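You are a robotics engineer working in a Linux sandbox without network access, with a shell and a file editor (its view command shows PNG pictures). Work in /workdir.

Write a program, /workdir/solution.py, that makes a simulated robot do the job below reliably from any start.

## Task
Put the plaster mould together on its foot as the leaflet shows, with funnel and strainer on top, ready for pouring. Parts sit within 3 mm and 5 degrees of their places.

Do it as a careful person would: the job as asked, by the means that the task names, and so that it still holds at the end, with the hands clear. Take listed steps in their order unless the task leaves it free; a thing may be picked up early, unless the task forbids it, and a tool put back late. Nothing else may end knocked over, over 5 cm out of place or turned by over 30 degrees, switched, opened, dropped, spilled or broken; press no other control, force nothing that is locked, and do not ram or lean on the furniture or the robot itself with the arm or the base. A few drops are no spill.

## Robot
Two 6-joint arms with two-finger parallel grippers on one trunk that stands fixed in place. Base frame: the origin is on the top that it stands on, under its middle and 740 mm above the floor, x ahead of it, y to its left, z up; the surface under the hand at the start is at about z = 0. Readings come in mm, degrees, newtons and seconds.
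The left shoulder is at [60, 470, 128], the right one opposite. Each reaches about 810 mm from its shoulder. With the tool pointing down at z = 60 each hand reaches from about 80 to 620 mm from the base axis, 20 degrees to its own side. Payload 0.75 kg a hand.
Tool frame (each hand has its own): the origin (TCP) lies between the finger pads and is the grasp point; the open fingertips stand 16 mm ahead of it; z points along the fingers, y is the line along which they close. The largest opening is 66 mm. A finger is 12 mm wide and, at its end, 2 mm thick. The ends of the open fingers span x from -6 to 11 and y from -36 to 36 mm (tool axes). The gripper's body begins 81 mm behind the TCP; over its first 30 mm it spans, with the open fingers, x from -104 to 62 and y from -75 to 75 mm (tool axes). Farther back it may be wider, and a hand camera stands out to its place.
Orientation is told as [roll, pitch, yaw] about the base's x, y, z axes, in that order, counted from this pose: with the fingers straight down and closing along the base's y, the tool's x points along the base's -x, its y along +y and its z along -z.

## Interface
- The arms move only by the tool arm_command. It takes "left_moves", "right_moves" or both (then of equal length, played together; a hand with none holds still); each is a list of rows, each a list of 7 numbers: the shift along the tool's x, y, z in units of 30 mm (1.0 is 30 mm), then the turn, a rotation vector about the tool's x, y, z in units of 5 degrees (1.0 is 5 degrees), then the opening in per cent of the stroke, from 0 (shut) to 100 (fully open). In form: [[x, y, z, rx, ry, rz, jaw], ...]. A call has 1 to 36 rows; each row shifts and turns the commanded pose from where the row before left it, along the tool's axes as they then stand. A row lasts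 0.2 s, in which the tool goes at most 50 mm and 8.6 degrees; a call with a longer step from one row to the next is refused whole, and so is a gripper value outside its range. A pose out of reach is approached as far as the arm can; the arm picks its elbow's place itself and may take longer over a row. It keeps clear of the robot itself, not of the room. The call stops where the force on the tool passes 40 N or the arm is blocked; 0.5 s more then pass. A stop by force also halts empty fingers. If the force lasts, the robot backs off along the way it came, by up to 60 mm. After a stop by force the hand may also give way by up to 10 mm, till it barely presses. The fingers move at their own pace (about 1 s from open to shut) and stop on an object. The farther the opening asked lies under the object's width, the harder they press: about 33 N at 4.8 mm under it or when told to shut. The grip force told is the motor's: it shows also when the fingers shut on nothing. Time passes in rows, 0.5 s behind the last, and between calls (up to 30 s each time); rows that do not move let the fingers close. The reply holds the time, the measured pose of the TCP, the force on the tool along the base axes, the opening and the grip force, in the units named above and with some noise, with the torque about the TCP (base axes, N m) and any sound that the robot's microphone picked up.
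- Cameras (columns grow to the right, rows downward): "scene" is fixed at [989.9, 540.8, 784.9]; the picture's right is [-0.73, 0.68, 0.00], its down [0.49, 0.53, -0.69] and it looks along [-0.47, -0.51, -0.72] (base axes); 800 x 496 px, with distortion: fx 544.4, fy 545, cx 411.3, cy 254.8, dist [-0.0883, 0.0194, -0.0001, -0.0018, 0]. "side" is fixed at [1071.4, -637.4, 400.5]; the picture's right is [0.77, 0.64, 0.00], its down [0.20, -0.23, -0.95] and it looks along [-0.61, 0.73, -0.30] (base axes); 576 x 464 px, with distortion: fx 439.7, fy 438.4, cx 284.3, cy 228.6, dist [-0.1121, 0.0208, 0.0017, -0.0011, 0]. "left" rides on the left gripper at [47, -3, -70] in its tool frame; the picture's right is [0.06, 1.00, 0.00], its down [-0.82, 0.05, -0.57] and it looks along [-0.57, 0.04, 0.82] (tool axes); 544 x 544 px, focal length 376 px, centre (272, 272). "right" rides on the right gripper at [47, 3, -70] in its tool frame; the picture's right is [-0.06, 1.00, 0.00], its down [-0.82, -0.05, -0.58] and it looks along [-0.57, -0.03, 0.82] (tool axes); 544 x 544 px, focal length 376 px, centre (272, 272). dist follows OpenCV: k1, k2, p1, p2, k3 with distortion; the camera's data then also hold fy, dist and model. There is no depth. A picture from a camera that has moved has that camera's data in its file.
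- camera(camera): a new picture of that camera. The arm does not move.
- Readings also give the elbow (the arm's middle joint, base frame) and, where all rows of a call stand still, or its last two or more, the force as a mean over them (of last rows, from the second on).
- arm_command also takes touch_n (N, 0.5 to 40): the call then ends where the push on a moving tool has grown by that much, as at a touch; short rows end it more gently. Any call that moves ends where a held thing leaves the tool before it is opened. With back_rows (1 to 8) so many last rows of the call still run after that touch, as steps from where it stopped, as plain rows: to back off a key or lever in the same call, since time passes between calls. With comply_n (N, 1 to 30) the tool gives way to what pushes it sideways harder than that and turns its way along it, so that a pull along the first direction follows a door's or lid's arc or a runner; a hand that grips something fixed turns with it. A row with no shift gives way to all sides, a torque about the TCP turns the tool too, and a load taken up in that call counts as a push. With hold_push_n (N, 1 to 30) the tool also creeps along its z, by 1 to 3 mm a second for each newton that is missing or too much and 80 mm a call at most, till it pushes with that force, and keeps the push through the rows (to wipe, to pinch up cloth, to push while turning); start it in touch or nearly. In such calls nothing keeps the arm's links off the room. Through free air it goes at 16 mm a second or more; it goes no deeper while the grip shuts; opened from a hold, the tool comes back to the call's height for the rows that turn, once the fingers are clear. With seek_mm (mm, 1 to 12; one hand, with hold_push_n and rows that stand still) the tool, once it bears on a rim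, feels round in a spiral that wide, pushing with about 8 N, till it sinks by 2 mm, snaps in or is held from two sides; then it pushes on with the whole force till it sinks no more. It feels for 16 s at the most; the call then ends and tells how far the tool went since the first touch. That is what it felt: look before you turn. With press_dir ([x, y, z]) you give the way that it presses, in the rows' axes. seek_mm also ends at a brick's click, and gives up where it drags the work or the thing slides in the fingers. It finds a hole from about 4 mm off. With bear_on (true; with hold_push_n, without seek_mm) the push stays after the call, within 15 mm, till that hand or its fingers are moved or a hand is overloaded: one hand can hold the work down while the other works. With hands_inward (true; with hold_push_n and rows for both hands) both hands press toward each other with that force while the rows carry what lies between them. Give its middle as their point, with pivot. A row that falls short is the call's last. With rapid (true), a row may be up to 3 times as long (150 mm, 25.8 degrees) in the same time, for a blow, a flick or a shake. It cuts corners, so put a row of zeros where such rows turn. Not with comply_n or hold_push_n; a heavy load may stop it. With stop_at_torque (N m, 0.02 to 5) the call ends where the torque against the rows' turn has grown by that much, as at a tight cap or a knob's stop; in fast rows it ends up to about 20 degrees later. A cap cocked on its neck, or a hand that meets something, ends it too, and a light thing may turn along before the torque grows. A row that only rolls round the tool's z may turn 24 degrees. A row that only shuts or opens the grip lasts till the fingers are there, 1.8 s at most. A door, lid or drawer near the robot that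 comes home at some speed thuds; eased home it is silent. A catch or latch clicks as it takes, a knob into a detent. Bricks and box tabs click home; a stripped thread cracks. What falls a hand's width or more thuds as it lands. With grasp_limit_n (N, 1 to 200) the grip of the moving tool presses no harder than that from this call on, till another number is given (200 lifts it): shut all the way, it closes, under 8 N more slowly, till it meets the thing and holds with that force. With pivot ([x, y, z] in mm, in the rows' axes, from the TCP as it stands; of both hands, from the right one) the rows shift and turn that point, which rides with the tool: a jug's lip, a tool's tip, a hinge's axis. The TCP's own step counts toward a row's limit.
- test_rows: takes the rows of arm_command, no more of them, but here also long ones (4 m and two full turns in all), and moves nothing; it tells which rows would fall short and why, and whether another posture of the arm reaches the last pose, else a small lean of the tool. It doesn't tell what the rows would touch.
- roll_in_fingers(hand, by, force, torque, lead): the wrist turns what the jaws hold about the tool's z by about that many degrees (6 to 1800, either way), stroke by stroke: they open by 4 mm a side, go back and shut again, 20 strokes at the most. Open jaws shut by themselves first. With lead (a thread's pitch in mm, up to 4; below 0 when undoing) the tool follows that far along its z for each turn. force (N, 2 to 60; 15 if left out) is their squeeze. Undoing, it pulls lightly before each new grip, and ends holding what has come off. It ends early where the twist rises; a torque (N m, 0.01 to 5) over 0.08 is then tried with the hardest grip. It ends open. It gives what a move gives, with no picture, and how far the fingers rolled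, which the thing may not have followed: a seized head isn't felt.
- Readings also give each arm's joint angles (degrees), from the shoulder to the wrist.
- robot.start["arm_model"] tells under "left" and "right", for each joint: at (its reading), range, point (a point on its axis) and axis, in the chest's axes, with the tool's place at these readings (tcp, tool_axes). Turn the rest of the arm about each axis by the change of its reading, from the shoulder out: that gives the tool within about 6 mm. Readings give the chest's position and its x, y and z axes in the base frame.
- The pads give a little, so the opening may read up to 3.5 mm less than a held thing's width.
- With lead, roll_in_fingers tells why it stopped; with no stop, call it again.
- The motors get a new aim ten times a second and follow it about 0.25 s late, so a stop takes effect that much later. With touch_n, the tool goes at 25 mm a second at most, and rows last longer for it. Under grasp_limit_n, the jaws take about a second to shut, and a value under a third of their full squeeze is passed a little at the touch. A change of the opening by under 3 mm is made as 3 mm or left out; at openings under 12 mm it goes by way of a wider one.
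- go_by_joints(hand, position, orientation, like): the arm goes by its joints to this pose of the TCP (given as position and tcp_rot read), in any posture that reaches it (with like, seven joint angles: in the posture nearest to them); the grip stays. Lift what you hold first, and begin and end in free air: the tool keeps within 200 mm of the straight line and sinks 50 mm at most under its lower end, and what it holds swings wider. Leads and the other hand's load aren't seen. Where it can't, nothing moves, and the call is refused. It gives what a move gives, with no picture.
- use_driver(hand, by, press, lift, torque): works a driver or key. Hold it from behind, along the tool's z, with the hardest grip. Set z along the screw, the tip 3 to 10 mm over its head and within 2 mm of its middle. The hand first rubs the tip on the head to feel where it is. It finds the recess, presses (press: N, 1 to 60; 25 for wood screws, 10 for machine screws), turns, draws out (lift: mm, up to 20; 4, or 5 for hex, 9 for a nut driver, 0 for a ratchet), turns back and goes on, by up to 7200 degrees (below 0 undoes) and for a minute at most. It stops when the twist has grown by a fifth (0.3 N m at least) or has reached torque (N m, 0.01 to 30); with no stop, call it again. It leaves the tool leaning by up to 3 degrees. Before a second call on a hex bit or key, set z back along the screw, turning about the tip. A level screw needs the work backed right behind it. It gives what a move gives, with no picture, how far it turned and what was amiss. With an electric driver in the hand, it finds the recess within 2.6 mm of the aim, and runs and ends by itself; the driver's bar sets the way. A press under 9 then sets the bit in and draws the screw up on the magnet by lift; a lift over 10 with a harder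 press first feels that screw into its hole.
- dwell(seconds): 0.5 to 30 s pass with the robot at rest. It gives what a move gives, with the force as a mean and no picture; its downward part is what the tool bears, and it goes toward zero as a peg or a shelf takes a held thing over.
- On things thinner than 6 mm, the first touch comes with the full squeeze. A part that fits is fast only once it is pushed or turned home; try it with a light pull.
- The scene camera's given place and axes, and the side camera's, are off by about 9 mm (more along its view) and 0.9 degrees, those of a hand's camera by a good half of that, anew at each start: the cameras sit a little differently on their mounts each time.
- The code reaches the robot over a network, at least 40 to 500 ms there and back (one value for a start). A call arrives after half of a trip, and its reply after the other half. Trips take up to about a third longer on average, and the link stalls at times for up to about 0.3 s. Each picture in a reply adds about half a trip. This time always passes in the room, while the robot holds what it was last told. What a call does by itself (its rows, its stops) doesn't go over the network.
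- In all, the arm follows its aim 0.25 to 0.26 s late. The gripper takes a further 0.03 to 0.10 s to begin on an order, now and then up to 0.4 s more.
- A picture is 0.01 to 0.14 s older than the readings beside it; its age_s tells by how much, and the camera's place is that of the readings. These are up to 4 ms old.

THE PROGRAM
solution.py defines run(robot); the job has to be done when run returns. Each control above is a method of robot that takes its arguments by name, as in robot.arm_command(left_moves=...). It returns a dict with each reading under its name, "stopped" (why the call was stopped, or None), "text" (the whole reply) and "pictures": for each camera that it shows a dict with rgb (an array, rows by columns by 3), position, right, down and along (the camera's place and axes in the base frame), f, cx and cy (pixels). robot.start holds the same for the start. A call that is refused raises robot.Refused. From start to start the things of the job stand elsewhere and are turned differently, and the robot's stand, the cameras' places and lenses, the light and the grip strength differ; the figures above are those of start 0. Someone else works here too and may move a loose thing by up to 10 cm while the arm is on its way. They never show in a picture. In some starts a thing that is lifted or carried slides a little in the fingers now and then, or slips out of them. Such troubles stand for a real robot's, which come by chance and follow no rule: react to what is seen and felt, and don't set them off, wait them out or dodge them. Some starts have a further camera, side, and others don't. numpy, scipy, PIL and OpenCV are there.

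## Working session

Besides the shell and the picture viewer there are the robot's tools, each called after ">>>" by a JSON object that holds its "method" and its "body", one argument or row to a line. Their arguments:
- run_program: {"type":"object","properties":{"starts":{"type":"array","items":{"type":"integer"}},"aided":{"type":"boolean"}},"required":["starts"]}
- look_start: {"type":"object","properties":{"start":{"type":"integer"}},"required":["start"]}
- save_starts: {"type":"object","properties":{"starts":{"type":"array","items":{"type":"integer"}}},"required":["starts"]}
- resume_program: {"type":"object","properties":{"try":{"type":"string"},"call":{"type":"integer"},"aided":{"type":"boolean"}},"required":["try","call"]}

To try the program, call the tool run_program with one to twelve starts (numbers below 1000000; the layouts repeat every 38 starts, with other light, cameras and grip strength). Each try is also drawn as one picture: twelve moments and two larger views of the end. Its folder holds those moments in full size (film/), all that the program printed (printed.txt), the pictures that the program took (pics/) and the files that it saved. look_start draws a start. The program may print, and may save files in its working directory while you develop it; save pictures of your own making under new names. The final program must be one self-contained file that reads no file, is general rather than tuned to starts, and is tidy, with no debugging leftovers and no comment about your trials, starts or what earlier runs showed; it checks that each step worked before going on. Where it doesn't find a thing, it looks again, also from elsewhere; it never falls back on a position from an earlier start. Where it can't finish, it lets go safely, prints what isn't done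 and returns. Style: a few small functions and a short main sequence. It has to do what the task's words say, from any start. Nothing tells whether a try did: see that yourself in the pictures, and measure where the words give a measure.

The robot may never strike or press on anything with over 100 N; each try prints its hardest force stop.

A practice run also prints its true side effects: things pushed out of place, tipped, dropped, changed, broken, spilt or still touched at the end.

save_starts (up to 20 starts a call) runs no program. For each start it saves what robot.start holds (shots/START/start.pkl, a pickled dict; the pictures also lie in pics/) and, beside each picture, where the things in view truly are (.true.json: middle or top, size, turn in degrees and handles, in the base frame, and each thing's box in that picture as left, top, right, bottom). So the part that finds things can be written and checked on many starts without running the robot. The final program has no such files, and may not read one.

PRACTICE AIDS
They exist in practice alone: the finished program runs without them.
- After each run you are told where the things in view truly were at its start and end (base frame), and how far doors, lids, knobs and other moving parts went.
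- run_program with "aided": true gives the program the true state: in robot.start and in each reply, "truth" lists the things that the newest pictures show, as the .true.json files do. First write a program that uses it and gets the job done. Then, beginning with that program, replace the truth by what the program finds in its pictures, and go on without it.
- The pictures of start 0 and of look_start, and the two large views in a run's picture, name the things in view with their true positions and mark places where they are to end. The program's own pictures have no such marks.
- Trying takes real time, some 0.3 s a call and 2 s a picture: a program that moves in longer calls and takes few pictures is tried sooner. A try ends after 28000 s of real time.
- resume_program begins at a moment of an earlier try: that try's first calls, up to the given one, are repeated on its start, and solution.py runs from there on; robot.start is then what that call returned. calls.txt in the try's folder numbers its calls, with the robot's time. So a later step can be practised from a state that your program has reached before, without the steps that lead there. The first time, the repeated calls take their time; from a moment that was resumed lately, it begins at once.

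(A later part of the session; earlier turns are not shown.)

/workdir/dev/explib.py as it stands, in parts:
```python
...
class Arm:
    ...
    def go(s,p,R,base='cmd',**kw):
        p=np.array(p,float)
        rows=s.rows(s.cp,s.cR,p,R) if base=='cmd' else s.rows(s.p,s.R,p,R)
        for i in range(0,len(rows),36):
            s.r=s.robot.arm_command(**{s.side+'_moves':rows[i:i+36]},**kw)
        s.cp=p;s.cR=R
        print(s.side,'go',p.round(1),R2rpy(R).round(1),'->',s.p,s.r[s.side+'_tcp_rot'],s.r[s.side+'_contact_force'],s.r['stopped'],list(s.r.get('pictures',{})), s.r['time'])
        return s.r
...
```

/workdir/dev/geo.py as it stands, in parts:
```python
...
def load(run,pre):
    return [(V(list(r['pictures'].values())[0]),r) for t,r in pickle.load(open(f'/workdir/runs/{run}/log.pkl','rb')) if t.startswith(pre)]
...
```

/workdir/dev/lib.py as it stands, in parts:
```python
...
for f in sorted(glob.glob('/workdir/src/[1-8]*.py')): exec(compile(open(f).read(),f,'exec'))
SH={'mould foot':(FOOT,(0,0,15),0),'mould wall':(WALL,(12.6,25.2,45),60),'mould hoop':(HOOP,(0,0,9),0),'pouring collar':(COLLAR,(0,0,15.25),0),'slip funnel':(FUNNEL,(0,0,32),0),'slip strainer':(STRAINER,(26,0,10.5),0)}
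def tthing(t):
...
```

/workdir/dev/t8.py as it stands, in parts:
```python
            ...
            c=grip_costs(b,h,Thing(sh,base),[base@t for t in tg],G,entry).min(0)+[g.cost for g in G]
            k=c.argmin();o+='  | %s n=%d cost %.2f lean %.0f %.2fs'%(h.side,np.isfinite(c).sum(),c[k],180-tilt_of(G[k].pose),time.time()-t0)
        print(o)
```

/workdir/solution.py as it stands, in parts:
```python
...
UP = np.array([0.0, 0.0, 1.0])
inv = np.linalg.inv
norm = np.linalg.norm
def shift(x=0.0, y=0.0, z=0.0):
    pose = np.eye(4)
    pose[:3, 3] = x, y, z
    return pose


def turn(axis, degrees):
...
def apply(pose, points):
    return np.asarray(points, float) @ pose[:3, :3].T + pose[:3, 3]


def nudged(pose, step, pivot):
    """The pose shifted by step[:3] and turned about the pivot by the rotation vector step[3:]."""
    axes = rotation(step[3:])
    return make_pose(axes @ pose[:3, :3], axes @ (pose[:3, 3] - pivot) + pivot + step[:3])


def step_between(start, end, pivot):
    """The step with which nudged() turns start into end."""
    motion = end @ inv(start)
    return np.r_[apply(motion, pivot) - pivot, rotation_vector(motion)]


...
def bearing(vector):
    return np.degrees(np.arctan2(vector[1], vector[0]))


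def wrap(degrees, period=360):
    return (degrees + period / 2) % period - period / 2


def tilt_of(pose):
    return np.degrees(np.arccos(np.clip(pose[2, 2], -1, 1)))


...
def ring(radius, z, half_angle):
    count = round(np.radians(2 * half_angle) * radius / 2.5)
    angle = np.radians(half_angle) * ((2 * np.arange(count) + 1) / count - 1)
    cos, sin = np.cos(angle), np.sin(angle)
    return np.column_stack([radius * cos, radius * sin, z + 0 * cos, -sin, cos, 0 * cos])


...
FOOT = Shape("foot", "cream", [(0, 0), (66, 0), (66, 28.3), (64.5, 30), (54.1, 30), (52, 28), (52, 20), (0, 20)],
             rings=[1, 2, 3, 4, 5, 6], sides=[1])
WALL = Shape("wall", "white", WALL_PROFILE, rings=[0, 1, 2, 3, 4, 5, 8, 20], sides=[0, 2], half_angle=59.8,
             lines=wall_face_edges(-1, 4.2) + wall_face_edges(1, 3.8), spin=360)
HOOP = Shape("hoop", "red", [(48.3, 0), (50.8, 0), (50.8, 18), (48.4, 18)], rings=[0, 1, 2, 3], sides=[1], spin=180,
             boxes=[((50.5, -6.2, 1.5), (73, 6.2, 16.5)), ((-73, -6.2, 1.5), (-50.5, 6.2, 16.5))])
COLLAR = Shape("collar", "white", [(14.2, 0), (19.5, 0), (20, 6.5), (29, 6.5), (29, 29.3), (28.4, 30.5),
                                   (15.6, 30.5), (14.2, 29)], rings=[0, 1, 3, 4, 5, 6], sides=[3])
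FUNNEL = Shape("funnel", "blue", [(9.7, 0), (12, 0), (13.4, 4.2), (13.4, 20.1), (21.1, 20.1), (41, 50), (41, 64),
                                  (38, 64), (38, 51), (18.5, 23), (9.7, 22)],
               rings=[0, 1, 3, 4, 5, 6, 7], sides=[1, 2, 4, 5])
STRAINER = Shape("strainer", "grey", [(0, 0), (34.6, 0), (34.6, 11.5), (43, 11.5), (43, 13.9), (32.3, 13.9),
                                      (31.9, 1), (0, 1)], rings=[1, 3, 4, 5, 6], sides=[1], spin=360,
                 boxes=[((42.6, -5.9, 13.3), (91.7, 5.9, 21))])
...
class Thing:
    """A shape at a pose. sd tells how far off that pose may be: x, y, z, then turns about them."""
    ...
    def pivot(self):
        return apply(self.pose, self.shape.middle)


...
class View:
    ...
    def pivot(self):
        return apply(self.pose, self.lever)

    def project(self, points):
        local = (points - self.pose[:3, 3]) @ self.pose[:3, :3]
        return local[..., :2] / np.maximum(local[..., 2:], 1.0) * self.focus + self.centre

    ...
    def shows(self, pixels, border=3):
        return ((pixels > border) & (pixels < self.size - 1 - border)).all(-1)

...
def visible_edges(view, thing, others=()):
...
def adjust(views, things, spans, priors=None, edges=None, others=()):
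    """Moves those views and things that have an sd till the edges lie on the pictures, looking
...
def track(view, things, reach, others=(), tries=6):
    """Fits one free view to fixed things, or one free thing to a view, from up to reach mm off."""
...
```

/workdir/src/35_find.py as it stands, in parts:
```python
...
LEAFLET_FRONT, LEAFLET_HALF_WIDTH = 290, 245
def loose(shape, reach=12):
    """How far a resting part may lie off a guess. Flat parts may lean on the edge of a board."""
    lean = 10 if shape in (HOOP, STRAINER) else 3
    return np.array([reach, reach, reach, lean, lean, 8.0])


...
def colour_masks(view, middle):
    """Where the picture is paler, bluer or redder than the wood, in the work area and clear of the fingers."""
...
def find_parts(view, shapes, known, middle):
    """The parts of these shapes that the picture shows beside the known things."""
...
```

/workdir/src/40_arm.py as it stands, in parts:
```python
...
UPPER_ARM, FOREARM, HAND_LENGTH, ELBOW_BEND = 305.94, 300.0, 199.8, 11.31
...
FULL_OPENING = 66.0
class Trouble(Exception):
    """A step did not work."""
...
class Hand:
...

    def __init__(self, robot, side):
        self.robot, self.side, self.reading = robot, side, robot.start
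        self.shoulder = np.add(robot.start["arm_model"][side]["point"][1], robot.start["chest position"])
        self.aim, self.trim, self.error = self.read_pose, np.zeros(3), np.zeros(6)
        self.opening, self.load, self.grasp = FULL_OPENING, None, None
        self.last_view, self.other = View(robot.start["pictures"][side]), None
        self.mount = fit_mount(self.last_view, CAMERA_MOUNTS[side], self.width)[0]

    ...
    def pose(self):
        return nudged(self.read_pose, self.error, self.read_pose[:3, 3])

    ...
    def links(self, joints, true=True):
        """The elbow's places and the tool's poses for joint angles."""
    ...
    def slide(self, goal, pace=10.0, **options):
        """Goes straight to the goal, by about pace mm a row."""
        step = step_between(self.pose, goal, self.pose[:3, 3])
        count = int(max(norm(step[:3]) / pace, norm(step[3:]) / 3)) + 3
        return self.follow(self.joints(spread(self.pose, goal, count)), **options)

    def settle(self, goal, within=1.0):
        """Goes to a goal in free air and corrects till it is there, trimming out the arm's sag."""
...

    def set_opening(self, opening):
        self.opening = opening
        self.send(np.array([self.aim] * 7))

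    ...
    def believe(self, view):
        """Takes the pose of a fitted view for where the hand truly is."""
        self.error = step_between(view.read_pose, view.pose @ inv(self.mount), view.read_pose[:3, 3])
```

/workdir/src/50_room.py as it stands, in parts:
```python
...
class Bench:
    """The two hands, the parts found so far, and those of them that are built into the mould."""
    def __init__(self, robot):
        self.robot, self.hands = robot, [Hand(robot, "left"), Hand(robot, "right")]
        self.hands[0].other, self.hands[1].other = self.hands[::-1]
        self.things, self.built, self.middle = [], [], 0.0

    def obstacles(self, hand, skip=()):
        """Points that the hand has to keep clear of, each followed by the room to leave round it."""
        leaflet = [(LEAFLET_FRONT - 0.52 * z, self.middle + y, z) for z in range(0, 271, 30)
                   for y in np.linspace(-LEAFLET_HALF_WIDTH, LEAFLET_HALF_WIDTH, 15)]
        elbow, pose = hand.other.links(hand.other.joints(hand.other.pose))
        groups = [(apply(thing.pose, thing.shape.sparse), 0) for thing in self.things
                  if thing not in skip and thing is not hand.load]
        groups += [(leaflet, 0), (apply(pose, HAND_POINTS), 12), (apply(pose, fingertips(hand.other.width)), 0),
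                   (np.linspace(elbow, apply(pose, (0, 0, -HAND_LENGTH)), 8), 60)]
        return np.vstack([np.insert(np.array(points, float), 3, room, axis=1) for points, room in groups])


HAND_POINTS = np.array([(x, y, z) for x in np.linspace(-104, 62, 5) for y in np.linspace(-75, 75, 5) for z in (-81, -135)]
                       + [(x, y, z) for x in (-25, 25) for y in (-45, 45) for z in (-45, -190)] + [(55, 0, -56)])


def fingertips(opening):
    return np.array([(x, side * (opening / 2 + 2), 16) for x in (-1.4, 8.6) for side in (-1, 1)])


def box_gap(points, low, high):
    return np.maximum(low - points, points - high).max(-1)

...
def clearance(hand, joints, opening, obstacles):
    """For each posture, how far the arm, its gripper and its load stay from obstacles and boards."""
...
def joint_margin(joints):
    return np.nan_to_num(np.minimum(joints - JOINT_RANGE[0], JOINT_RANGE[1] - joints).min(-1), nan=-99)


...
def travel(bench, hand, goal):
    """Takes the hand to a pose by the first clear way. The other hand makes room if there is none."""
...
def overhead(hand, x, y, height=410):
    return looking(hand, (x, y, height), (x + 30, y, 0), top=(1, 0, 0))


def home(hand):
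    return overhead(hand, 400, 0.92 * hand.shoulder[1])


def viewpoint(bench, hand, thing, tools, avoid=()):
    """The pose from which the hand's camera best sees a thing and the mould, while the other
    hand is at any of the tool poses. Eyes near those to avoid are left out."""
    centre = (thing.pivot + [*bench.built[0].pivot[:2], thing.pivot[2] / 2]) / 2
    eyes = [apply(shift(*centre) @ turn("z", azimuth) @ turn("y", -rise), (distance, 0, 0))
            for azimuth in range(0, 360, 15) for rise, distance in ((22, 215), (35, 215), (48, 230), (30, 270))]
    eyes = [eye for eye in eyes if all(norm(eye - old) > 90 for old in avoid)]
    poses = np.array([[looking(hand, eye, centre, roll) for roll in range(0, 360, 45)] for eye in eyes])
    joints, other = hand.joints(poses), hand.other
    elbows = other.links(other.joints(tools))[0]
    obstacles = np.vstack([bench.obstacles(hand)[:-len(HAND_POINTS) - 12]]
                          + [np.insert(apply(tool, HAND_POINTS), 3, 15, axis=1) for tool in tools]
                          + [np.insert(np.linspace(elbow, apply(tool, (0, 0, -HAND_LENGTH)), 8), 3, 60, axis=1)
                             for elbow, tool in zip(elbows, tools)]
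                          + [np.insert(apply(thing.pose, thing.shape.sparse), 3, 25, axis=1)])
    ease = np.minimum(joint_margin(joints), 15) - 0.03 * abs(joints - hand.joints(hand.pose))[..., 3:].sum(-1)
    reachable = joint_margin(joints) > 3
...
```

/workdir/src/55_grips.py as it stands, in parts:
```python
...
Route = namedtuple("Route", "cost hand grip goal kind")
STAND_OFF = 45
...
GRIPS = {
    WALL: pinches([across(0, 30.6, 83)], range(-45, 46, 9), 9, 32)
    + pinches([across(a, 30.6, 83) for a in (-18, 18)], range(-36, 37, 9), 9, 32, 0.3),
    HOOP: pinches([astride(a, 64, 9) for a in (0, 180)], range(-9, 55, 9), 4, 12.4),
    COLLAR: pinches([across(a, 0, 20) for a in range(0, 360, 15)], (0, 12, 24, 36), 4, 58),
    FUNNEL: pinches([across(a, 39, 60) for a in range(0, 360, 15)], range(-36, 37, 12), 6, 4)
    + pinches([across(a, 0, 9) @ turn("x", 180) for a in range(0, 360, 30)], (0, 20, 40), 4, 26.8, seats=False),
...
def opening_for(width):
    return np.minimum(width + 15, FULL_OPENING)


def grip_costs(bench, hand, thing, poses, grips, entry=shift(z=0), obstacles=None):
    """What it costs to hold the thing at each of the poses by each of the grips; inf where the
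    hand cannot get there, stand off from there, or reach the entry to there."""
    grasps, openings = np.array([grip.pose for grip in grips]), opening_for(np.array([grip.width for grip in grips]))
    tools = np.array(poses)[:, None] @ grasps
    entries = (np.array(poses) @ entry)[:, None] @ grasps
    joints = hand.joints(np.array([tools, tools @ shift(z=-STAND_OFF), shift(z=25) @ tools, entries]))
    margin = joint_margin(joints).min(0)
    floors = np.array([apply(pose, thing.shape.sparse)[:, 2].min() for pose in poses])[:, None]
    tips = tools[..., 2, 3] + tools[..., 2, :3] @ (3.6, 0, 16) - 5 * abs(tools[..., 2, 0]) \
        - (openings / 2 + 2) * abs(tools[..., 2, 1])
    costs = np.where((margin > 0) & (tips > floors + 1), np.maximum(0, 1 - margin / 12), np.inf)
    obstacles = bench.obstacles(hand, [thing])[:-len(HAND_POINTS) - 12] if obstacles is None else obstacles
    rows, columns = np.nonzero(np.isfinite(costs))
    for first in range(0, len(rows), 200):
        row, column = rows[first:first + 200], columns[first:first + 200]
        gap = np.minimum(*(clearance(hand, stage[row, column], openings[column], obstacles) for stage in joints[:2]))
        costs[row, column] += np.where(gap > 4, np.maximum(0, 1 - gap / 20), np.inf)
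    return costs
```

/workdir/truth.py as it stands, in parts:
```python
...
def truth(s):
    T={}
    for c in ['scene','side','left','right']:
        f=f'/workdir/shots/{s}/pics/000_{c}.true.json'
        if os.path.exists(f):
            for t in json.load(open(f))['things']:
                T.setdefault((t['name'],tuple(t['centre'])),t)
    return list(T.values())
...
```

```bash
cd /workdir; python - <<'E'
s=open('src/55_grips.py').read()
s=s.replace("range(0, 360, 15)], range(-36, 37, 12), 6, 4)","range(0, 360, 15)], range(-48, 49, 12), 6, 4)")
s=s.replace("(0, 12, 24, 36), 4, 58)","(0, 12, 24, 36, 48), 4, 58)")
a=s.index("def grip_costs(")
s=s[:a]+'''def grip_costs(hand, shape, poses, grips, obstacles, entry=shift()):
    """What it costs to hold a shape at each of the poses by each of the grips; inf where the hand
    cannot get there, stand off from there, or reach the entry to there."""
    grasps, openings = np.array([grip.pose for grip in grips]), opening_for(np.array([grip.width for grip in grips]))
    poses = np.array(poses)[:, None]
    tools = poses @ grasps
    joints = hand.joints(np.array([tools, tools @ shift(z=-STAND_OFF), shift(z=25) @ tools, poses @ entry @ grasps]))
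    margin = joint_margin(joints).min(0)
    floors = (poses[..., 2, :3] @ shape.hull.T).min(-1) + poses[..., 2, 3]
    tips = tools[..., 2, :] @ (3.6, 0, 16, 1) - 5 * abs(tools[..., 2, 0]) - (openings / 2 + 2) * abs(tools[..., 2, 1])
    costs = np.where((margin > 0) & (tips > floors + 1), np.maximum(0, 1 - margin / 12), np.inf)
    rows, columns = np.nonzero(np.isfinite(costs))
    bare = copy.copy(hand)
    bare.load = None
    for first in range(0, len(rows), 200):
        row, column = rows[first:first + 200], columns[first:first + 200]
        gap = np.minimum(*(clearance(bare, stage[row, column], openings[column], obstacles) for stage in joints[:2]))
        costs[row, column] += np.where(gap > 4, np.maximum(0, 1 - gap / 20), np.inf)
    return costs


def pair_costs(hand, shape, grips, costs, poses, obstacles):
    """For each pose, the cheapest of the grips with their costs that also holds the shape there."""
    usable = np.flatnonzero(np.isfinite(costs))
    if not len(usable) or not len(poses):
        return np.full(len(poses), np.inf), [None] * len(poses)
    totals = grip_costs(hand, shape, poses, [grips[k] for k in usable], obstacles) + costs[usable]
    return totals.min(1), [grips[k] for k in usable[totals.argmin(1)]]


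def stages(bench, thing):
    """The poses at which a thing may change grips, with what each costs: standing on the bare
    table, or for the funnel, which has to be turned over, in the air between the hands."""
    if thing.shape is FUNNEL:
        places = [(x, bench.middle + y, z) for x in (370, 440, 560) for y in (-160, -80, 0, 80, 160) for z in (140, 200, 260)]
        turns = [turn("z", yaw) @ turn("y", 90) @ turn("z", spin) for yaw in (-120, -90, -60, 60, 90, 120) for spin in (0, 90, 180, 270)]
    else:
        places = [(*spot, 0) for spot in bench.spots]
        turns = [turn("z", yaw) @ thing.shape.rests[0] for yaw in range(0, 360, 15)]
    others = bench.obstacles(None, [thing])[:, :3]
    room = apply(turns[0], thing.shape.hull)
    places = [place for place in places if norm((others - place)[:, :2], axis=1)[others[:, 2] > place[2] - 70].min(initial=999)
              > norm(room[:, :2], axis=1).max() + 18]
    places = sorted(places, key=lambda place: norm(place[:2] - bench.built[0].pivot[:2]) + 0.5 * norm(place - thing.pivot))[:24]
    return ([shift(*place) @ pose for place in places for pose in turns],
            np.repeat([1.2 + rank / 40 + place[2] / 150 for rank, place in enumerate(places)], len(turns)))


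def plan(bench, thing, seat, holder=None):
    """The cheapest route for a thing: straight into its seat, or by way of a change of grips."""
    shape, grips, still = thing.shape, GRIPS[thing.shape], bench.obstacles(None, [thing])
    own = np.array([grip.cost for grip in grips])
    if holder:
        starts = [(holder, [holder.grip._replace(pose=holder.grasp)], np.array([holder.grip.cost]))]
    else:
        starts = [(hand, grips, own + grip_costs(hand, shape, [thing.pose], grips,
                                                 bench.obstacles(hand, [thing]) if hand.other.load else still)[0])
                  for hand in bench.hands if not hand.load]

    def seating(hand, choice):
        costs = grip_costs(hand, shape, seat.poses, choice, still, seat.entry[0])
        return np.where([grip.seats for grip in choice], costs, np.inf)

    routes = []
    for hand, choice, costs in starts:
        totals = seating(hand, choice) + costs
        goal, k = np.unravel_index(totals.argmin(), totals.shape)
        routes.append(Route(totals[goal, k], hand, choice[k], seat.poses[goal], "seat"))
    if min(route.cost for route in routes) > (50 if holder and holder.grip.seats else 2.2):
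        poses, detours = stages(bench, thing)
        rests = {hand: pair_costs(hand, shape, grips, own + seating(hand, grips).min(0), poses, still)[0]
                 for hand in bench.hands}
        for hand, choice, costs in starts if poses else ():
            firsts, chosen = pair_costs(hand, shape, choice, costs, poses, still)
            rest = rests[hand.other] if shape is FUNNEL else np.minimum(np.minimum(*rests.values()), 20)
            k = (firsts + detours + rest).argmin()
            routes.append(Route(firsts[k] + detours[k] + rest[k], hand, chosen[k], poses[k],
                                "air" if shape is FUNNEL else "table"))
    best = min(routes, key=lambda route: route.cost)
    if not np.isfinite(best.cost):
        raise Trouble(f"no grip takes the {shape.name} to its place")
    return best


'''
open('src/55_grips.py','w').write(s)
s=open('src/50_room.py').read()
a=s.index("    def obstacles(");b=s.index("def fingertips")
s=s[:a]+'''    def obstacles(self, hand, skip=()):
        """Points to keep clear of, each followed by the room to leave round it: the leaflet, the
        parts and, if a hand is given, the other arm."""
        groups = [roomy([(LEAFLET_FRONT - 0.52 * z, self.middle + y, z) for z in range(0, 271, 30)
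                         for y in np.linspace(-LEAFLET_HALF_WIDTH, LEAFLET_HALF_WIDTH, 15)], 0)]
        groups += [roomy(apply(thing.pose, thing.shape.sparse), 0) for thing in self.things
                   if thing not in skip and not (hand and thing is hand.load)]
        return np.vstack(groups + ([arm_points(hand.other, hand.other.pose)] if hand else []))


def roomy(points, room):
    return np.insert(np.array(points, float), 3, room, axis=1)


def arm_points(hand, pose):
    body = [(x, y, z) for x in np.linspace(-104, 62, 5) for y in np.linspace(-75, 75, 5) for z in (-81, -135)]
    body += [(x, y, z) for x in (-25, 25) for y in (-45, 45) for z in (-45, -190)] + [(55, 0, -56)]
    forearm = np.linspace(hand.links(hand.joints(pose))[0], apply(pose, (0, 0, -HAND_LENGTH)), 8)
    return np.vstack([roomy(apply(pose, body), 12), roomy(apply(pose, fingertips(hand.width)), 0), roomy(forearm, 60)])


'''+s[b:]
a=s.index("    joints, other = hand.joints(poses)");b=s.index("    ease = ")
s=s[:a]+'''    joints = hand.joints(poses)
    obstacles = np.vstack([bench.obstacles(None), roomy(apply(thing.pose, thing.shape.sparse), 25)]
                          + [arm_points(hand.other, tool) for tool in tools])
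'''+s[b:]
s=s.replace("self.things, self.built, self.middle = [], [], 0.0","self.things, self.built, self.spots, self.middle = [], [], [], 0.0")
open('src/50_room.py','w').write(s)
s=open('src/40_arm.py').read()
s=s.replace("self.opening, self.load, self.grasp = FULL_OPENING, None, None","self.opening, self.load, self.grip, self.grasp = FULL_OPENING, None, None, None")
open('src/40_arm.py','w').write(s)
s=open('src/35_find.py').read()
s+='''def bare_spots(view, middle):
    """The places where the picture shows a hand's breadth of bare table, not of a darker board."""
    masks, free = colour_masks(view, middle)
    light = np.log(cv2.GaussianBlur(view.smooth.mean(2), (0, 0), 1.5) + 5)
    step = cv2.morphologyEx(light, cv2.MORPH_GRADIENT, np.ones((5, 5)))
    bare = free & ~masks["pale"] & (step < 0.13) & (light > np.percentile(light[free], 75) - 0.3)
    spots = np.mgrid[340:620:20, -560:561:20].reshape(2, -1).T
    disc = np.vstack([ring(radius, 0, 180)[:, :3] for radius in (15, 35, 55)])
    pixels = view.project(np.insert(spots, 2, 0, axis=1)[:, None] + disc)
    seen = view.shows(pixels).all(1)
    columns, rows = np.moveaxis(pixels[seen].astype(int), -1, 0)
    return [tuple(spot) for spot in spots[seen][bare[rows, columns].mean(1) > 0.995]]


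'''
open('src/35_find.py','w').write(s)
E
cat > src/60_look.py <<'E'
# ---------------------------------------------------------------- looking

PARTS = {FOOT: 1, WALL: 3, HOOP: 1, COLLAR: 1, FUNNEL: 1, STRAINER: 1}
LEVEL = np.array([15, 15, 6, 0.3, 0.3, 8])


def missing(bench):
    return [shape for shape, count in PARTS.items() if sum(thing.shape is shape for thing in bench.things) < count]


def levelled(thing):
    """The thing's pose with the tilt taken out, if it stands on either end."""
    axis = thing.pose[:3, 2] * np.sign(thing.pose[2, 2])
    return nudged(thing.pose, np.r_[0, 0, 0, np.degrees(np.cross(axis, UP))], thing.pivot)


def survey_view(bench, hand):
    """Adds the parts that the hand sees from where it is, and levels its camera on those that stand."""
    view = hand.view()
    found = find_parts(view, missing(bench), bench.things, bench.middle)
    for thing in sorted(found, key=lambda thing: -thing.score):
        if thing.shape in missing(bench) and all(norm(thing.pivot - old.pivot) > 40 for old in bench.things):
            bench.things.append(thing)
    standing = [thing for thing in found if thing.shape not in (HOOP, STRAINER) and abs(thing.pose[2, 2]) > 0.99]
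    if standing:
        view.sd = np.array([2, 2, 2, 2, 2, 0.3])
        for thing in found:
            thing.sd = LEVEL if thing in standing else loose(thing.shape)
        priors = [view.pose] + [levelled(thing) if thing in standing else thing.pose for thing in found]
        adjust([view], found, (3, 3, 2, 2), priors)
        hand.believe(view)
    return view


def survey(bench, near=None):
    """Looks down on the table from place after place, till no part is missing."""
    stations = [(400, y) for y in (-20, -290, 290, -430, 430, -150, 150)]
    if near is not None:
        stations = [tuple(near[:2] - (50, 0))] + sorted(stations, key=lambda place: norm(place - near[:2]))
    stations += [(x, y) for x in (330, 480) for y in (-500, -360, -220, -80, 80, 220, 360, 500)]
    for x, y in stations:
        hand = bench.hands[int(y < 0)]
        poses = [overhead(hand, x - back, y + back * np.sign(y)) for back in (0, 30, 60, 100)]
        travel(bench, hand, next((pose for pose in poses if joint_margin(hand.joints(pose)) > 0), home(hand)))
        view = survey_view(bench, hand)
        if not bench.built and FOOT not in missing(bench):
            bench.built = [thing for thing in bench.things if thing.shape is FOOT]
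            foot = bench.built[0]
            foot.pose, foot.sd, bench.middle = shift(*foot.pose[:2, 3]), None, foot.pose[1, 3]
        bench.spots = sorted({*bench.spots, *bare_spots(view, bench.middle)})
        if not missing(bench):
            return
    raise Trouble("not found: " + ", ".join(shape.name for shape in missing(bench)))


def sight(bench, view, thing, reach, lean=None):
    """Finds a thing anew in a view, up to reach mm from where it is thought to be."""
    before, view.sd = thing.pose, None
    thing.sd = loose(thing.shape, reach) if lean is None else np.r_[reach, reach, reach, lean, lean, lean]
    if track(view, [thing], reach, bench.things) < 0.4:
        thing.pose = before
        return False
    return True


def locate(bench, hand, reach):
    """A view from the hand, placed by the mould in it."""
    view = hand.view()
    view.sd = np.array([5, 5, 5, 2, 2, 1.5])
    for thing in bench.built:
        thing.sd = None
    if track(view, bench.built, reach, bench.things) < 0.35:
        raise Trouble("the mould is not where it was")
    hand.believe(view)
    return view


def watch(bench, hand, reach):
    """Lets the other hand see where the hand's load truly is."""
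    if not sight(bench, locate(bench, hand.other, 4), hand.load, reach, lean=2 + reach / 5):
        raise Trouble(f"the {hand.load.shape.name} is not seen in the hand")
    hand.grasp = inv(hand.load.pose) @ hand.pose


def measure(bench):
    """Fits all built parts anew to a view from each hand."""
    views = [locate(bench, hand, 12) for hand in bench.hands]
    for thing in bench.built[1:]:
        thing.sd = np.array([3, 3, 3, 3, 3, 3.0])
    adjust(views, bench.built, (5, 4, 3, 2, 2))


E
cat > src/70_skills.py <<'E'
# ---------------------------------------------------------------- taking and placing

def check_hold(hand):
    if abs(hand.width - hand.grip.width + 1) > max(2.5, 0.2 * hand.grip.width):
        raise Trouble(f"the {hand.load.shape.name} is not in the fingers")


def take(bench, hand, thing, grip):
    """Closes in on a thing under the hand's own camera, grips it and lifts it."""
    hand.opening = FULL_OPENING
    travel(bench, hand, thing.pose @ grip.pose @ shift(z=-STAND_OFF))
    for reach, back in ((25, 28), (8, 0), (3, 0)):
        if not sight(bench, hand.view(), thing, reach):
            raise Trouble(f"the {thing.shape.name} is not where it was")
        hand.opening = opening_for(grip.width) if back == 0 else FULL_OPENING
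        goal = thing.pose @ grip.pose @ shift(z=-back)
        if norm(goal[:3, 3] - hand.pose[:3, 3]) > 1.5:
            hand.settle(goal, 1.3)
    hand.set_opening(0)
    hand.load, hand.grip, hand.grasp = thing, grip, inv(thing.pose) @ hand.pose
    check_hold(hand)
    if hand.other.load is thing:
        let_go(hand.other)
    else:
        hand.slide(shift(z=25) @ hand.pose)
    check_hold(hand)
    if sight(bench, hand.view(), thing, 4, lean=4):
        hand.grasp = inv(thing.pose) @ hand.pose


def let_go(hand):
    hand.set_opening(min(hand.width + 14, FULL_OPENING))
    hand.load = None
    hand.slide(hand.pose @ shift(z=-STAND_OFF), pace=8)


def set_down(bench, hand, goal):
    """Stands the load on the table, lowering it till the arm no longer follows."""
    travel(bench, hand, shift(z=25) @ goal @ hand.grasp)
    check_hold(hand)
    hand.settle(shift(z=10) @ goal @ hand.grasp, 2)
    for height in range(5, -21, -5):
        tool = shift(z=height) @ goal @ hand.grasp
        hand.slide(tool, pace=3)
        if hand.pose[2, 3] > tool[2, 3] + 4.5:
            break
    let_go(hand)


def miss(pose, goal, shape):
    """How far a part at the pose is from the goal, in the goal's axes: mm at its middle, then degrees."""
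    step = step_between(np.eye(4), inv(goal) @ pose, shape.middle)
    return step * [1, 1, 1, 1, 1, shape.spin > 0]


def fit_in(bench, hand, seat, goal):
    """Brings the load to its seat by the entry poses, each corrected by the other hand's view."""
    thing = hand.load
    travel(bench, hand, goal @ seat.entry[0] @ hand.grasp)
    check_hold(hand)
    hand.settle(goal @ seat.entry[0] @ hand.grasp, 2)
    watch(bench, hand, 20)
    for entry in seat.entry[1:]:
        for _ in range(4):
            hand.settle(goal @ entry @ hand.grasp)
            watch(bench, hand, 4)
            off = miss(thing.pose, goal @ entry, thing.shape)
            if norm(off * [1, 1, 0.4, 0.7, 0.7, 0.7]) < (1.3 if entry is seat.entry[-1] else 2.5):
                break
    hand.slide(goal @ shift(z=-2) @ hand.grasp, pace=3)
    watch(bench, hand, 4)
    let_go(hand)


E
cat > src/90_main.py <<'E'
# ---------------------------------------------------------------- the job

Seat = namedtuple("Seat", "poses entry")
STEPS = [(WALL, 120), (WALL, 240), (WALL, 0), (HOOP, 90), (COLLAR, 0), (FUNNEL, 0), (STRAINER, 90)]
SEAT_HEIGHTS = {WALL: 20, HOOP: 86.2, COLLAR: 103.5, FUNNEL: 114, STRAINER: 166.5}
ENTRIES = {WALL: [(35, 0, 24), (9, 0, 16), (0, 0, 14)], HOOP: [(0, 0, 48), (0, 0, 29)], COLLAR: [(0, 0, 30), (0, 0, 11)],
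           FUNNEL: [(0, 0, 42), (0, 0, 25)], STRAINER: [(0, 0, 35), (0, 0, 16)]}


def seat_for(bench, shape, azimuth):
    base = shift(*bench.built[0].pose[:2, 3], SEAT_HEIGHTS[shape])
    outward = shift(0.4 if shape is WALL else 0)
    return Seat([base @ turn("z", azimuth + spin) @ outward for spin in range(0, 360, shape.spin or 15)],
                [shift(*offset) for offset in ENTRIES[shape]])


def install(bench, shape, azimuth):
    seat = seat_for(bench, shape, azimuth)
    loose_ones = [thing for thing in bench.things if thing.shape is shape and thing not in bench.built]
    thing = min(loose_ones, key=lambda thing: norm(thing.pivot - bench.built[0].pivot))
    for _ in range(4):
        route = plan(bench, thing, seat)
        hand = route.hand
        take(bench, hand, thing, route.grip)
        route = plan(bench, thing, seat, hand)
        if route.kind == "table":
            set_down(bench, hand, route.goal)
        elif route.kind == "air":
            travel(bench, hand, route.goal @ hand.grasp)
        else:
            tools = [route.goal @ pose @ hand.grasp for pose in (seat.entry[-1], seat.entry[0], shift())]
            tools.append(tools[-1] @ shift(z=-STAND_OFF))
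            hand.other.opening = FULL_OPENING
            travel(bench, hand.other, viewpoint(bench, hand.other, Thing(shape, route.goal @ seat.entry[-1]), tools))
            locate(bench, hand.other, 25)
            fit_in(bench, hand, seat, route.goal)
            bench.built.append(thing)
            measure(bench)
            return


def run(robot):
    bench = Bench(robot)
    survey(bench)
    for shape, azimuth in STEPS:
        install(bench, shape, azimuth)
    for hand in bench.hands:
        travel(bench, hand, home(hand))
E
cat > dev/dbg.py <<'E'


# ================= development hooks (not part of the final program)
import pickle, time, traceback, os
np.set_printoptions(suppress=True, precision=1, linewidth=220)
DBG = dict(n=0, truth=[], bench=None, log=[])
_SH={'mould foot':(FOOT,(0,0,15),0),'mould wall':(WALL,(12.6,25.2,45),60),'mould hoop':(HOOP,(0,0,9),0),'pouring collar':(COLLAR,(0,0,15.25),0),'slip funnel':(FUNNEL,(0,0,32),0),'slip strainer':(STRAINER,(26,0,10.5),0)}
def _now(): return max(h.reading['time'] for h in DBG['bench'].hands) if DBG['bench'] else 0
def _say(*a): print('%5.0f'%_now(), *a, flush=True)
def _p(T): return '%s yaw %.1f tilt %.1f'%(T[:3,3], bearing(T[:,0]), tilt_of(T))
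def _shot(view, things, tag):
    k=1.5; im=cv2.resize(view.rgb,None,fx=k,fy=k,interpolation=cv2.INTER_CUBIC)
    for t in things:
        for q in view.project(apply(t.pose,visible_edges(view,t,DBG['bench'].things)[:,:3]))*k+0.25:
            cv2.circle(im,tuple(np.round(q*16).astype(int).tolist()),12,(0,255,0),-1,cv2.LINE_AA,4)
    cv2.imwrite('d%03d_%s.jpg'%(view.number,tag),im[...,::-1],[1,88])
def _hook(name, after=None, before=None, owner=None):
    old = getattr(owner,name) if owner else globals()[name]
    def new(*a, **k):
        if before: before(*a, **k)
        r = old(*a, **k)
        if after: after(r, *a, **k)
        return r
    setattr(owner,name,new) if owner else globals().__setitem__(name,new)
class _Spy:
    def __init__(s, robot): s._r=robot; s.start=robot.start; s.Refused=robot.Refused; s.calls=0
    def __getattr__(s, name):
        def call(**k):
            r=getattr(s._r,name)(**k); s.calls+=1; DBG['calls']=s.calls
            if 'truth' in r: DBG['truth']=r['truth']
            if r.get('stopped'): _say('STOPPED',name,r['stopped'])
            for l in r.get('text','').split('\n'):
                if 'sound' in l or 'heard' in l: _say('SOUND',l)
            if name=='camera': DBG['pic']=r['pictures'][k['camera']]
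            return r
        return call
def _view(v,hand):
    DBG['n']+=1; v.number=DBG['n']
    DBG['log'].append(dict(n=v.number,call=DBG['calls'],side=hand.side,pose=v.pose,read=v.read_pose,lever=v.lever,truth=DBG['truth'],meta={k:x for k,x in DBG['pic'].items() if k!='rgb'},
        blockers=[(b.shape.width,b.shape.margin,b.pose) for b in v.blockers],things=[(t.shape.name,t.pose,t in DBG['bench'].built,t is hand.load,t is hand.other.load) for t in DBG['bench'].things]))
def _truth(thing):
    c=[t for t in DBG['truth'] if t['name'] in _SH and _SH[t['name']][0] is thing.shape]
    if not c: return ''
    sh,mid,y=_SH[c[0]['name']]; p=apply(thing.pose@turn('z',-y),mid); t=min(c,key=lambda t:norm(t['centre']-p))
    f=[t for t in DBG['truth'] if t['name']=='mould foot']; b=DBG['bench'].built
    o=np.subtract(f[0]['centre'],b[0].pivot) if f and b else 0
    return 'est-true %s yaw %.1f truetilt %s'%(p+o-t['centre'], wrap(bearing(thing.pose[:,0])-y-t['yaw'],sh.spin) if sh.spin else 0, t['tilt'])
_hook('__init__',lambda r,b,robot: DBG.update(bench=b),owner=Bench)
_hook('view',_view,owner=Hand)
_hook('survey_view',lambda v,b,h:(_shot(v,b.things,'survey'),_say('survey',v.number,h.side,h.error,[t.shape.name for t in b.things])))
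_hook('survey',lambda r,b,*a,**k:[_say('   ',t.shape.name,_p(t.pose),'%.2f'%t.score,_truth(t)) for t in b.things if t not in b.built[1:]]+[_say('spots',len(b.spots))])
def _sight(r,b,v,t,reach,*a,**k):
    _shot(v,[t],'sight'); _say(' sight',v.number,t.shape.name,'%.2f'%t.score,'moved',step_between(DBG['was'],t.pose,t.pivot),_truth(t))
_hook('sight',_sight,lambda b,v,t,*a,**k: DBG.update(was=t.pose))
def _locate(v,b,h,reach,*a,**k):
    if reach>5: _shot(v,b.built,'locate'); _say(' locate',v.number,h.side,h.error,[round(t.score,2) for t in b.built])
_hook('locate',_locate)
_hook('plan',lambda r,b,t,*a,**k:_say('PLAN',t.shape.name,r.kind,r.hand.side,'cost %.2f'%r.cost,'grip',r.grip.pose[:3,3],'lean %.0f'%(180-tilt_of(r.grip.pose)),'goal',_p(r.goal),'call',DBG.get('calls')))
_hook('set_opening',lambda r,h,o:_say(' jaw',h.side,'%.0f'%o,'->',h.width),owner=Hand)
_hook('watch',lambda r,b,h,*a,**k:_say('   at',(inv(b.built[0].pose)@h.load.pose)[:3,3],'yaw %.1f tilt %.1f'%(bearing(h.load.pose[:,0]),tilt_of(h.load.pose)),'w',h.width,'trim',h.trim,'F',h.reading[h.side+'_contact_force']))
_hook('measure',lambda r,b,*a,**k:[_say('  built',t.shape.name,_p(inv(b.built[0].pose)@t.pose),'%.2f'%t.score,_truth(t)) for t in b.built[1:]])
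_hook('__init__',lambda r,e,*a:_say('TROUBLE',*a),owner=Trouble)
_run=run
def run(robot):
    t0=time.process_time()
    try: _run(_Spy(robot))
    except Exception: traceback.print_exc()
    pickle.dump(DBG['log'],open('log.pkl','wb')); _say('END cpu %.0f'%(time.process_time()-t0),'views',DBG['n'])
E
cat > mk.sh <<'E'
#!/bin/bash
cd /workdir; cat src/[1-9]*.py dev/dbg.py "$@" > solution.py; python -c "import ast;ast.parse(open('solution.py').read())"
E
chmod +x mk.sh; ./mk.sh; cd dev; cat > t9.py <<'E'
from lib import *
exec(open('../src/90_main.py').read())
class Rb:
    def camera(s,camera): return s.r
for s in [42,39,72]:
    st,L=pickle.load(open(f'../runs/010_start{s}/log.pkl','rb'));rb=Rb();rb.start=st;b=Bench(rb);H={h.side:h for h in b.hands}
    b.middle=[t for t in truth(s%38) if t['name']=='mould foot'][0]['centre'][1]
    for side,r,rd in [L[k] for k in (5,4,1,3,0,2)]:
        rb.r=r;H[side].reading=rd;v=survey_view(b,H[side]);b.spots=sorted({*b.spots,*bare_spots(v,b.middle)});print(side,H[side].error,[t.shape.name for t in b.things],len(b.spots))
    print(np.array(b.spots)[::4].tolist())
    b.built=[t for t in b.things if t.shape is FOOT]
    for sh,az in STEPS:
        seat=seat_for(b,sh,az);t=min([t for t in b.things if t.shape is sh and t not in b.built],key=lambda t:norm(t.pivot-b.built[0].pivot));t0=time.time()
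        try: r=plan(b,t,seat);print(sh.name,r.kind,r.hand.side,'%.2f'%r.cost,r.goal[:3,3],'%.1fs'%(time.time()-t0))
        except Trouble as e: print(e)
        t.pose=seat.poses[0];b.built.append(t)
E
python t9.py
```

```text
right [-0.09 -0.35  0.06  1.83 -0.64 -0.02] ['wall', 'foot'] 9
right [-0.16 -0.43  0.06  2.35 -1.08 -0.02] ['wall', 'foot', 'wall', 'wall'] 10
left [-0.65 -1.55 -0.53  3.39 -1.32 -0.02] ['wall', 'foot', 'wall', 'wall', 'funnel', 'collar', 'strainer', 'hoop'] 13
right [-0.16 -0.43  0.06  2.35 -1.08 -0.02] ['wall', 'foot', 'wall', 'wall', 'funnel', 'collar', 'strainer', 'hoop'] 16
left [-0.65 -1.55 -0.53  3.39 -1.32 -0.02] ['wall', 'foot', 'wall', 'wall', 'funnel', 'collar', 'strainer', 'hoop'] 51
left [-0.65 -1.55 -0.53  3.39 -1.32 -0.02] ['wall', 'foot', 'wall', 'wall', 'funnel', 'collar', 'strainer', 'hoop'] 58
[[340, -500], [360, -120], [400, 540], [440, 540], [460, 520], [480, 500], [500, 500], [520, 500], [540, 520], [580, -120], [580, 60], [600, -500], [600, -60], [600, 20], [600, 520]]
wall table right 2.13 [ 389.59 -100.      0.  ] 1.9s
wall seat right 2.05 [475.59 -22.8   20.  ] 0.0s
wall table right 21.44 [ 330.41 -100.      0.  ] 1.2s
hoop seat left 0.97 [475.79 -22.45  86.2 ] 0.0s
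collar seat left 1.93 [475.79 -22.45 103.5 ] 0.6s
funnel air left 3.60 [440. 150. 140.] 19.3s
strainer seat left 1.44 [475.79 -22.45 166.5 ] 0.0s
right [ 0.47 -0.17  1.8   1.35  3.79  0.01] ['wall', 'wall'] 10
right [ 0.45 -0.22  1.7   2.01  3.54  0.04] ['wall', 'wall', 'wall'] 27
left [ 0.31 -0.01  0.23  0.05  1.46 -0.01] ['wall', 'wall', 'wall', 'hoop', 'funnel'] 34
right [ 0.45 -0.22  1.7   2.01  3.54  0.04] ['wall', 'wall', 'wall', 'hoop', 'funnel'] 83
left [ 0.33  0.05  0.2  -0.22  1.54 -0.01] ['wall', 'wall', 'wall', 'hoop', 'funnel', 'collar', 'strainer'] 83
left [ 0.31 -0.03  0.22  0.72  1.32 -0.  ] ['wall', 'wall', 'wall', 'hoop', 'funnel', 'collar', 'strainer', 'foot'] 88
[[340, -480], [340, -400], [360, -420], [380, -460], [400, -480], [400, -400], [420, -420], [440, -440], [460, -460], [480, -480], [480, -400], [500, -420], [520, -420], [540, -420], [560, -420], [580, -460], [580, -20], [580, 60], [600, -460], [600, -380], [600, 40], [600, 120]]
wall table right 5.19 [331.42 187.66   0.  ] 2.3s
wall table right 6.43 [388.58 172.34   0.  ] 1.9s
wall table right 7.14 [388.58 172.34   0.  ] 1.3s
hoop seat left 0.58 [468.13  85.48  86.2 ] 0.0s
collar seat left 0.66 [468.13  85.48 103.5 ] 0.7s
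funnel air left 5.19 [370. 170. 200.] 25.8s
strainer seat left 0.09 [468.13  85.48 166.5 ] 0.0s
right [0. 0. 0. 0. 0. 0.] [] 11
right [-0.02  0.   -0.04 -0.01 -0.09  0.  ] ['wall', 'wall'] 13
left [ 0.46  0.4   0.4  -1.88  2.12  0.02] ['wall', 'wall', 'hoop', 'funnel'] 20
right [-0.02  0.   -0.04 -0.01 -0.09  0.  ] ['wall', 'wall', 'hoop', 'funnel', 'wall'] 37
left [ 0.34  0.54  0.27 -2.48  1.59 -0.  ] ['wall', 'wall', 'hoop', 'funnel', 'wall', 'collar', 'strainer'] 40
left [ 0.44  0.47  0.47 -1.72  2.7   0.04] ['wall', 'wall', 'hoop', 'funnel', 'wall', 'collar', 'strainer', 'foot'] 41
[[340, -500], [360, -500], [360, -60], [380, -440], [420, -480], [560, 140], [580, 100], [600, -80], [600, 0], [600, 120], [600, 560]]
wall table right 2.41 [331.42 -67.66   0.  ] 1.7s
wall table right 2.79 [388.58 -67.66   0.  ] 1.4s
no grip takes the wall to its place
hoop seat left 0.64 [469.59  33.87  86.2 ] 0.0s
collar seat left 1.14 [469.59  33.87 103.5 ] 0.6s
funnel air left 3.63 [440. 200. 140.] 21.4s
strainer seat left 0.59 [469.59  33.87 166.5 ] 0.0s
```

```bash
cd /workdir && ls && wc -l src/*.py dev/*.py && ls runs | tail -30
```

```text
b.sh
dev
mk.sh
mont.py
pics
runs
shots
solution.py
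src
start0
truth.py
v
    80 src/10_math.py
   129 src/20_shapes.py
   234 src/30_vision.py
   109 src/35_find.py
   149 src/40_arm.py
   151 src/50_room.py
   123 src/55_grips.py
    92 src/60_look.py
    74 src/70_skills.py
    48 src/90_main.py
    68 dev/dbg.py
    30 dev/e1.py
    13 dev/e2.py
    24 dev/e3.py
    15 dev/e4.py
   108 dev/explib.py
    59 dev/g_finger.py
    34 dev/g_rest.py
    29 dev/g_wall.py
   130 dev/geo.py
    21 dev/lib.py
     9 dev/t.py
    10 dev/t1.py
    20 dev/t2.py
    24 dev/t3.py
     9 dev/t4.py
     6 dev/t5.py
    15 dev/t6.py
    18 dev/t7.py
    13 dev/t8.py
    16 dev/t9.py
  1860 total
003_start16
004_start0
005_start0
006_start0
007_start16
008_start0
008_start1
008_start2
009_start3
010_start39
010_start42
010_start45
010_start47
010_start50
010_start54
010_start57
010_start61
010_start69
010_start71
010_start72
010_start74
```

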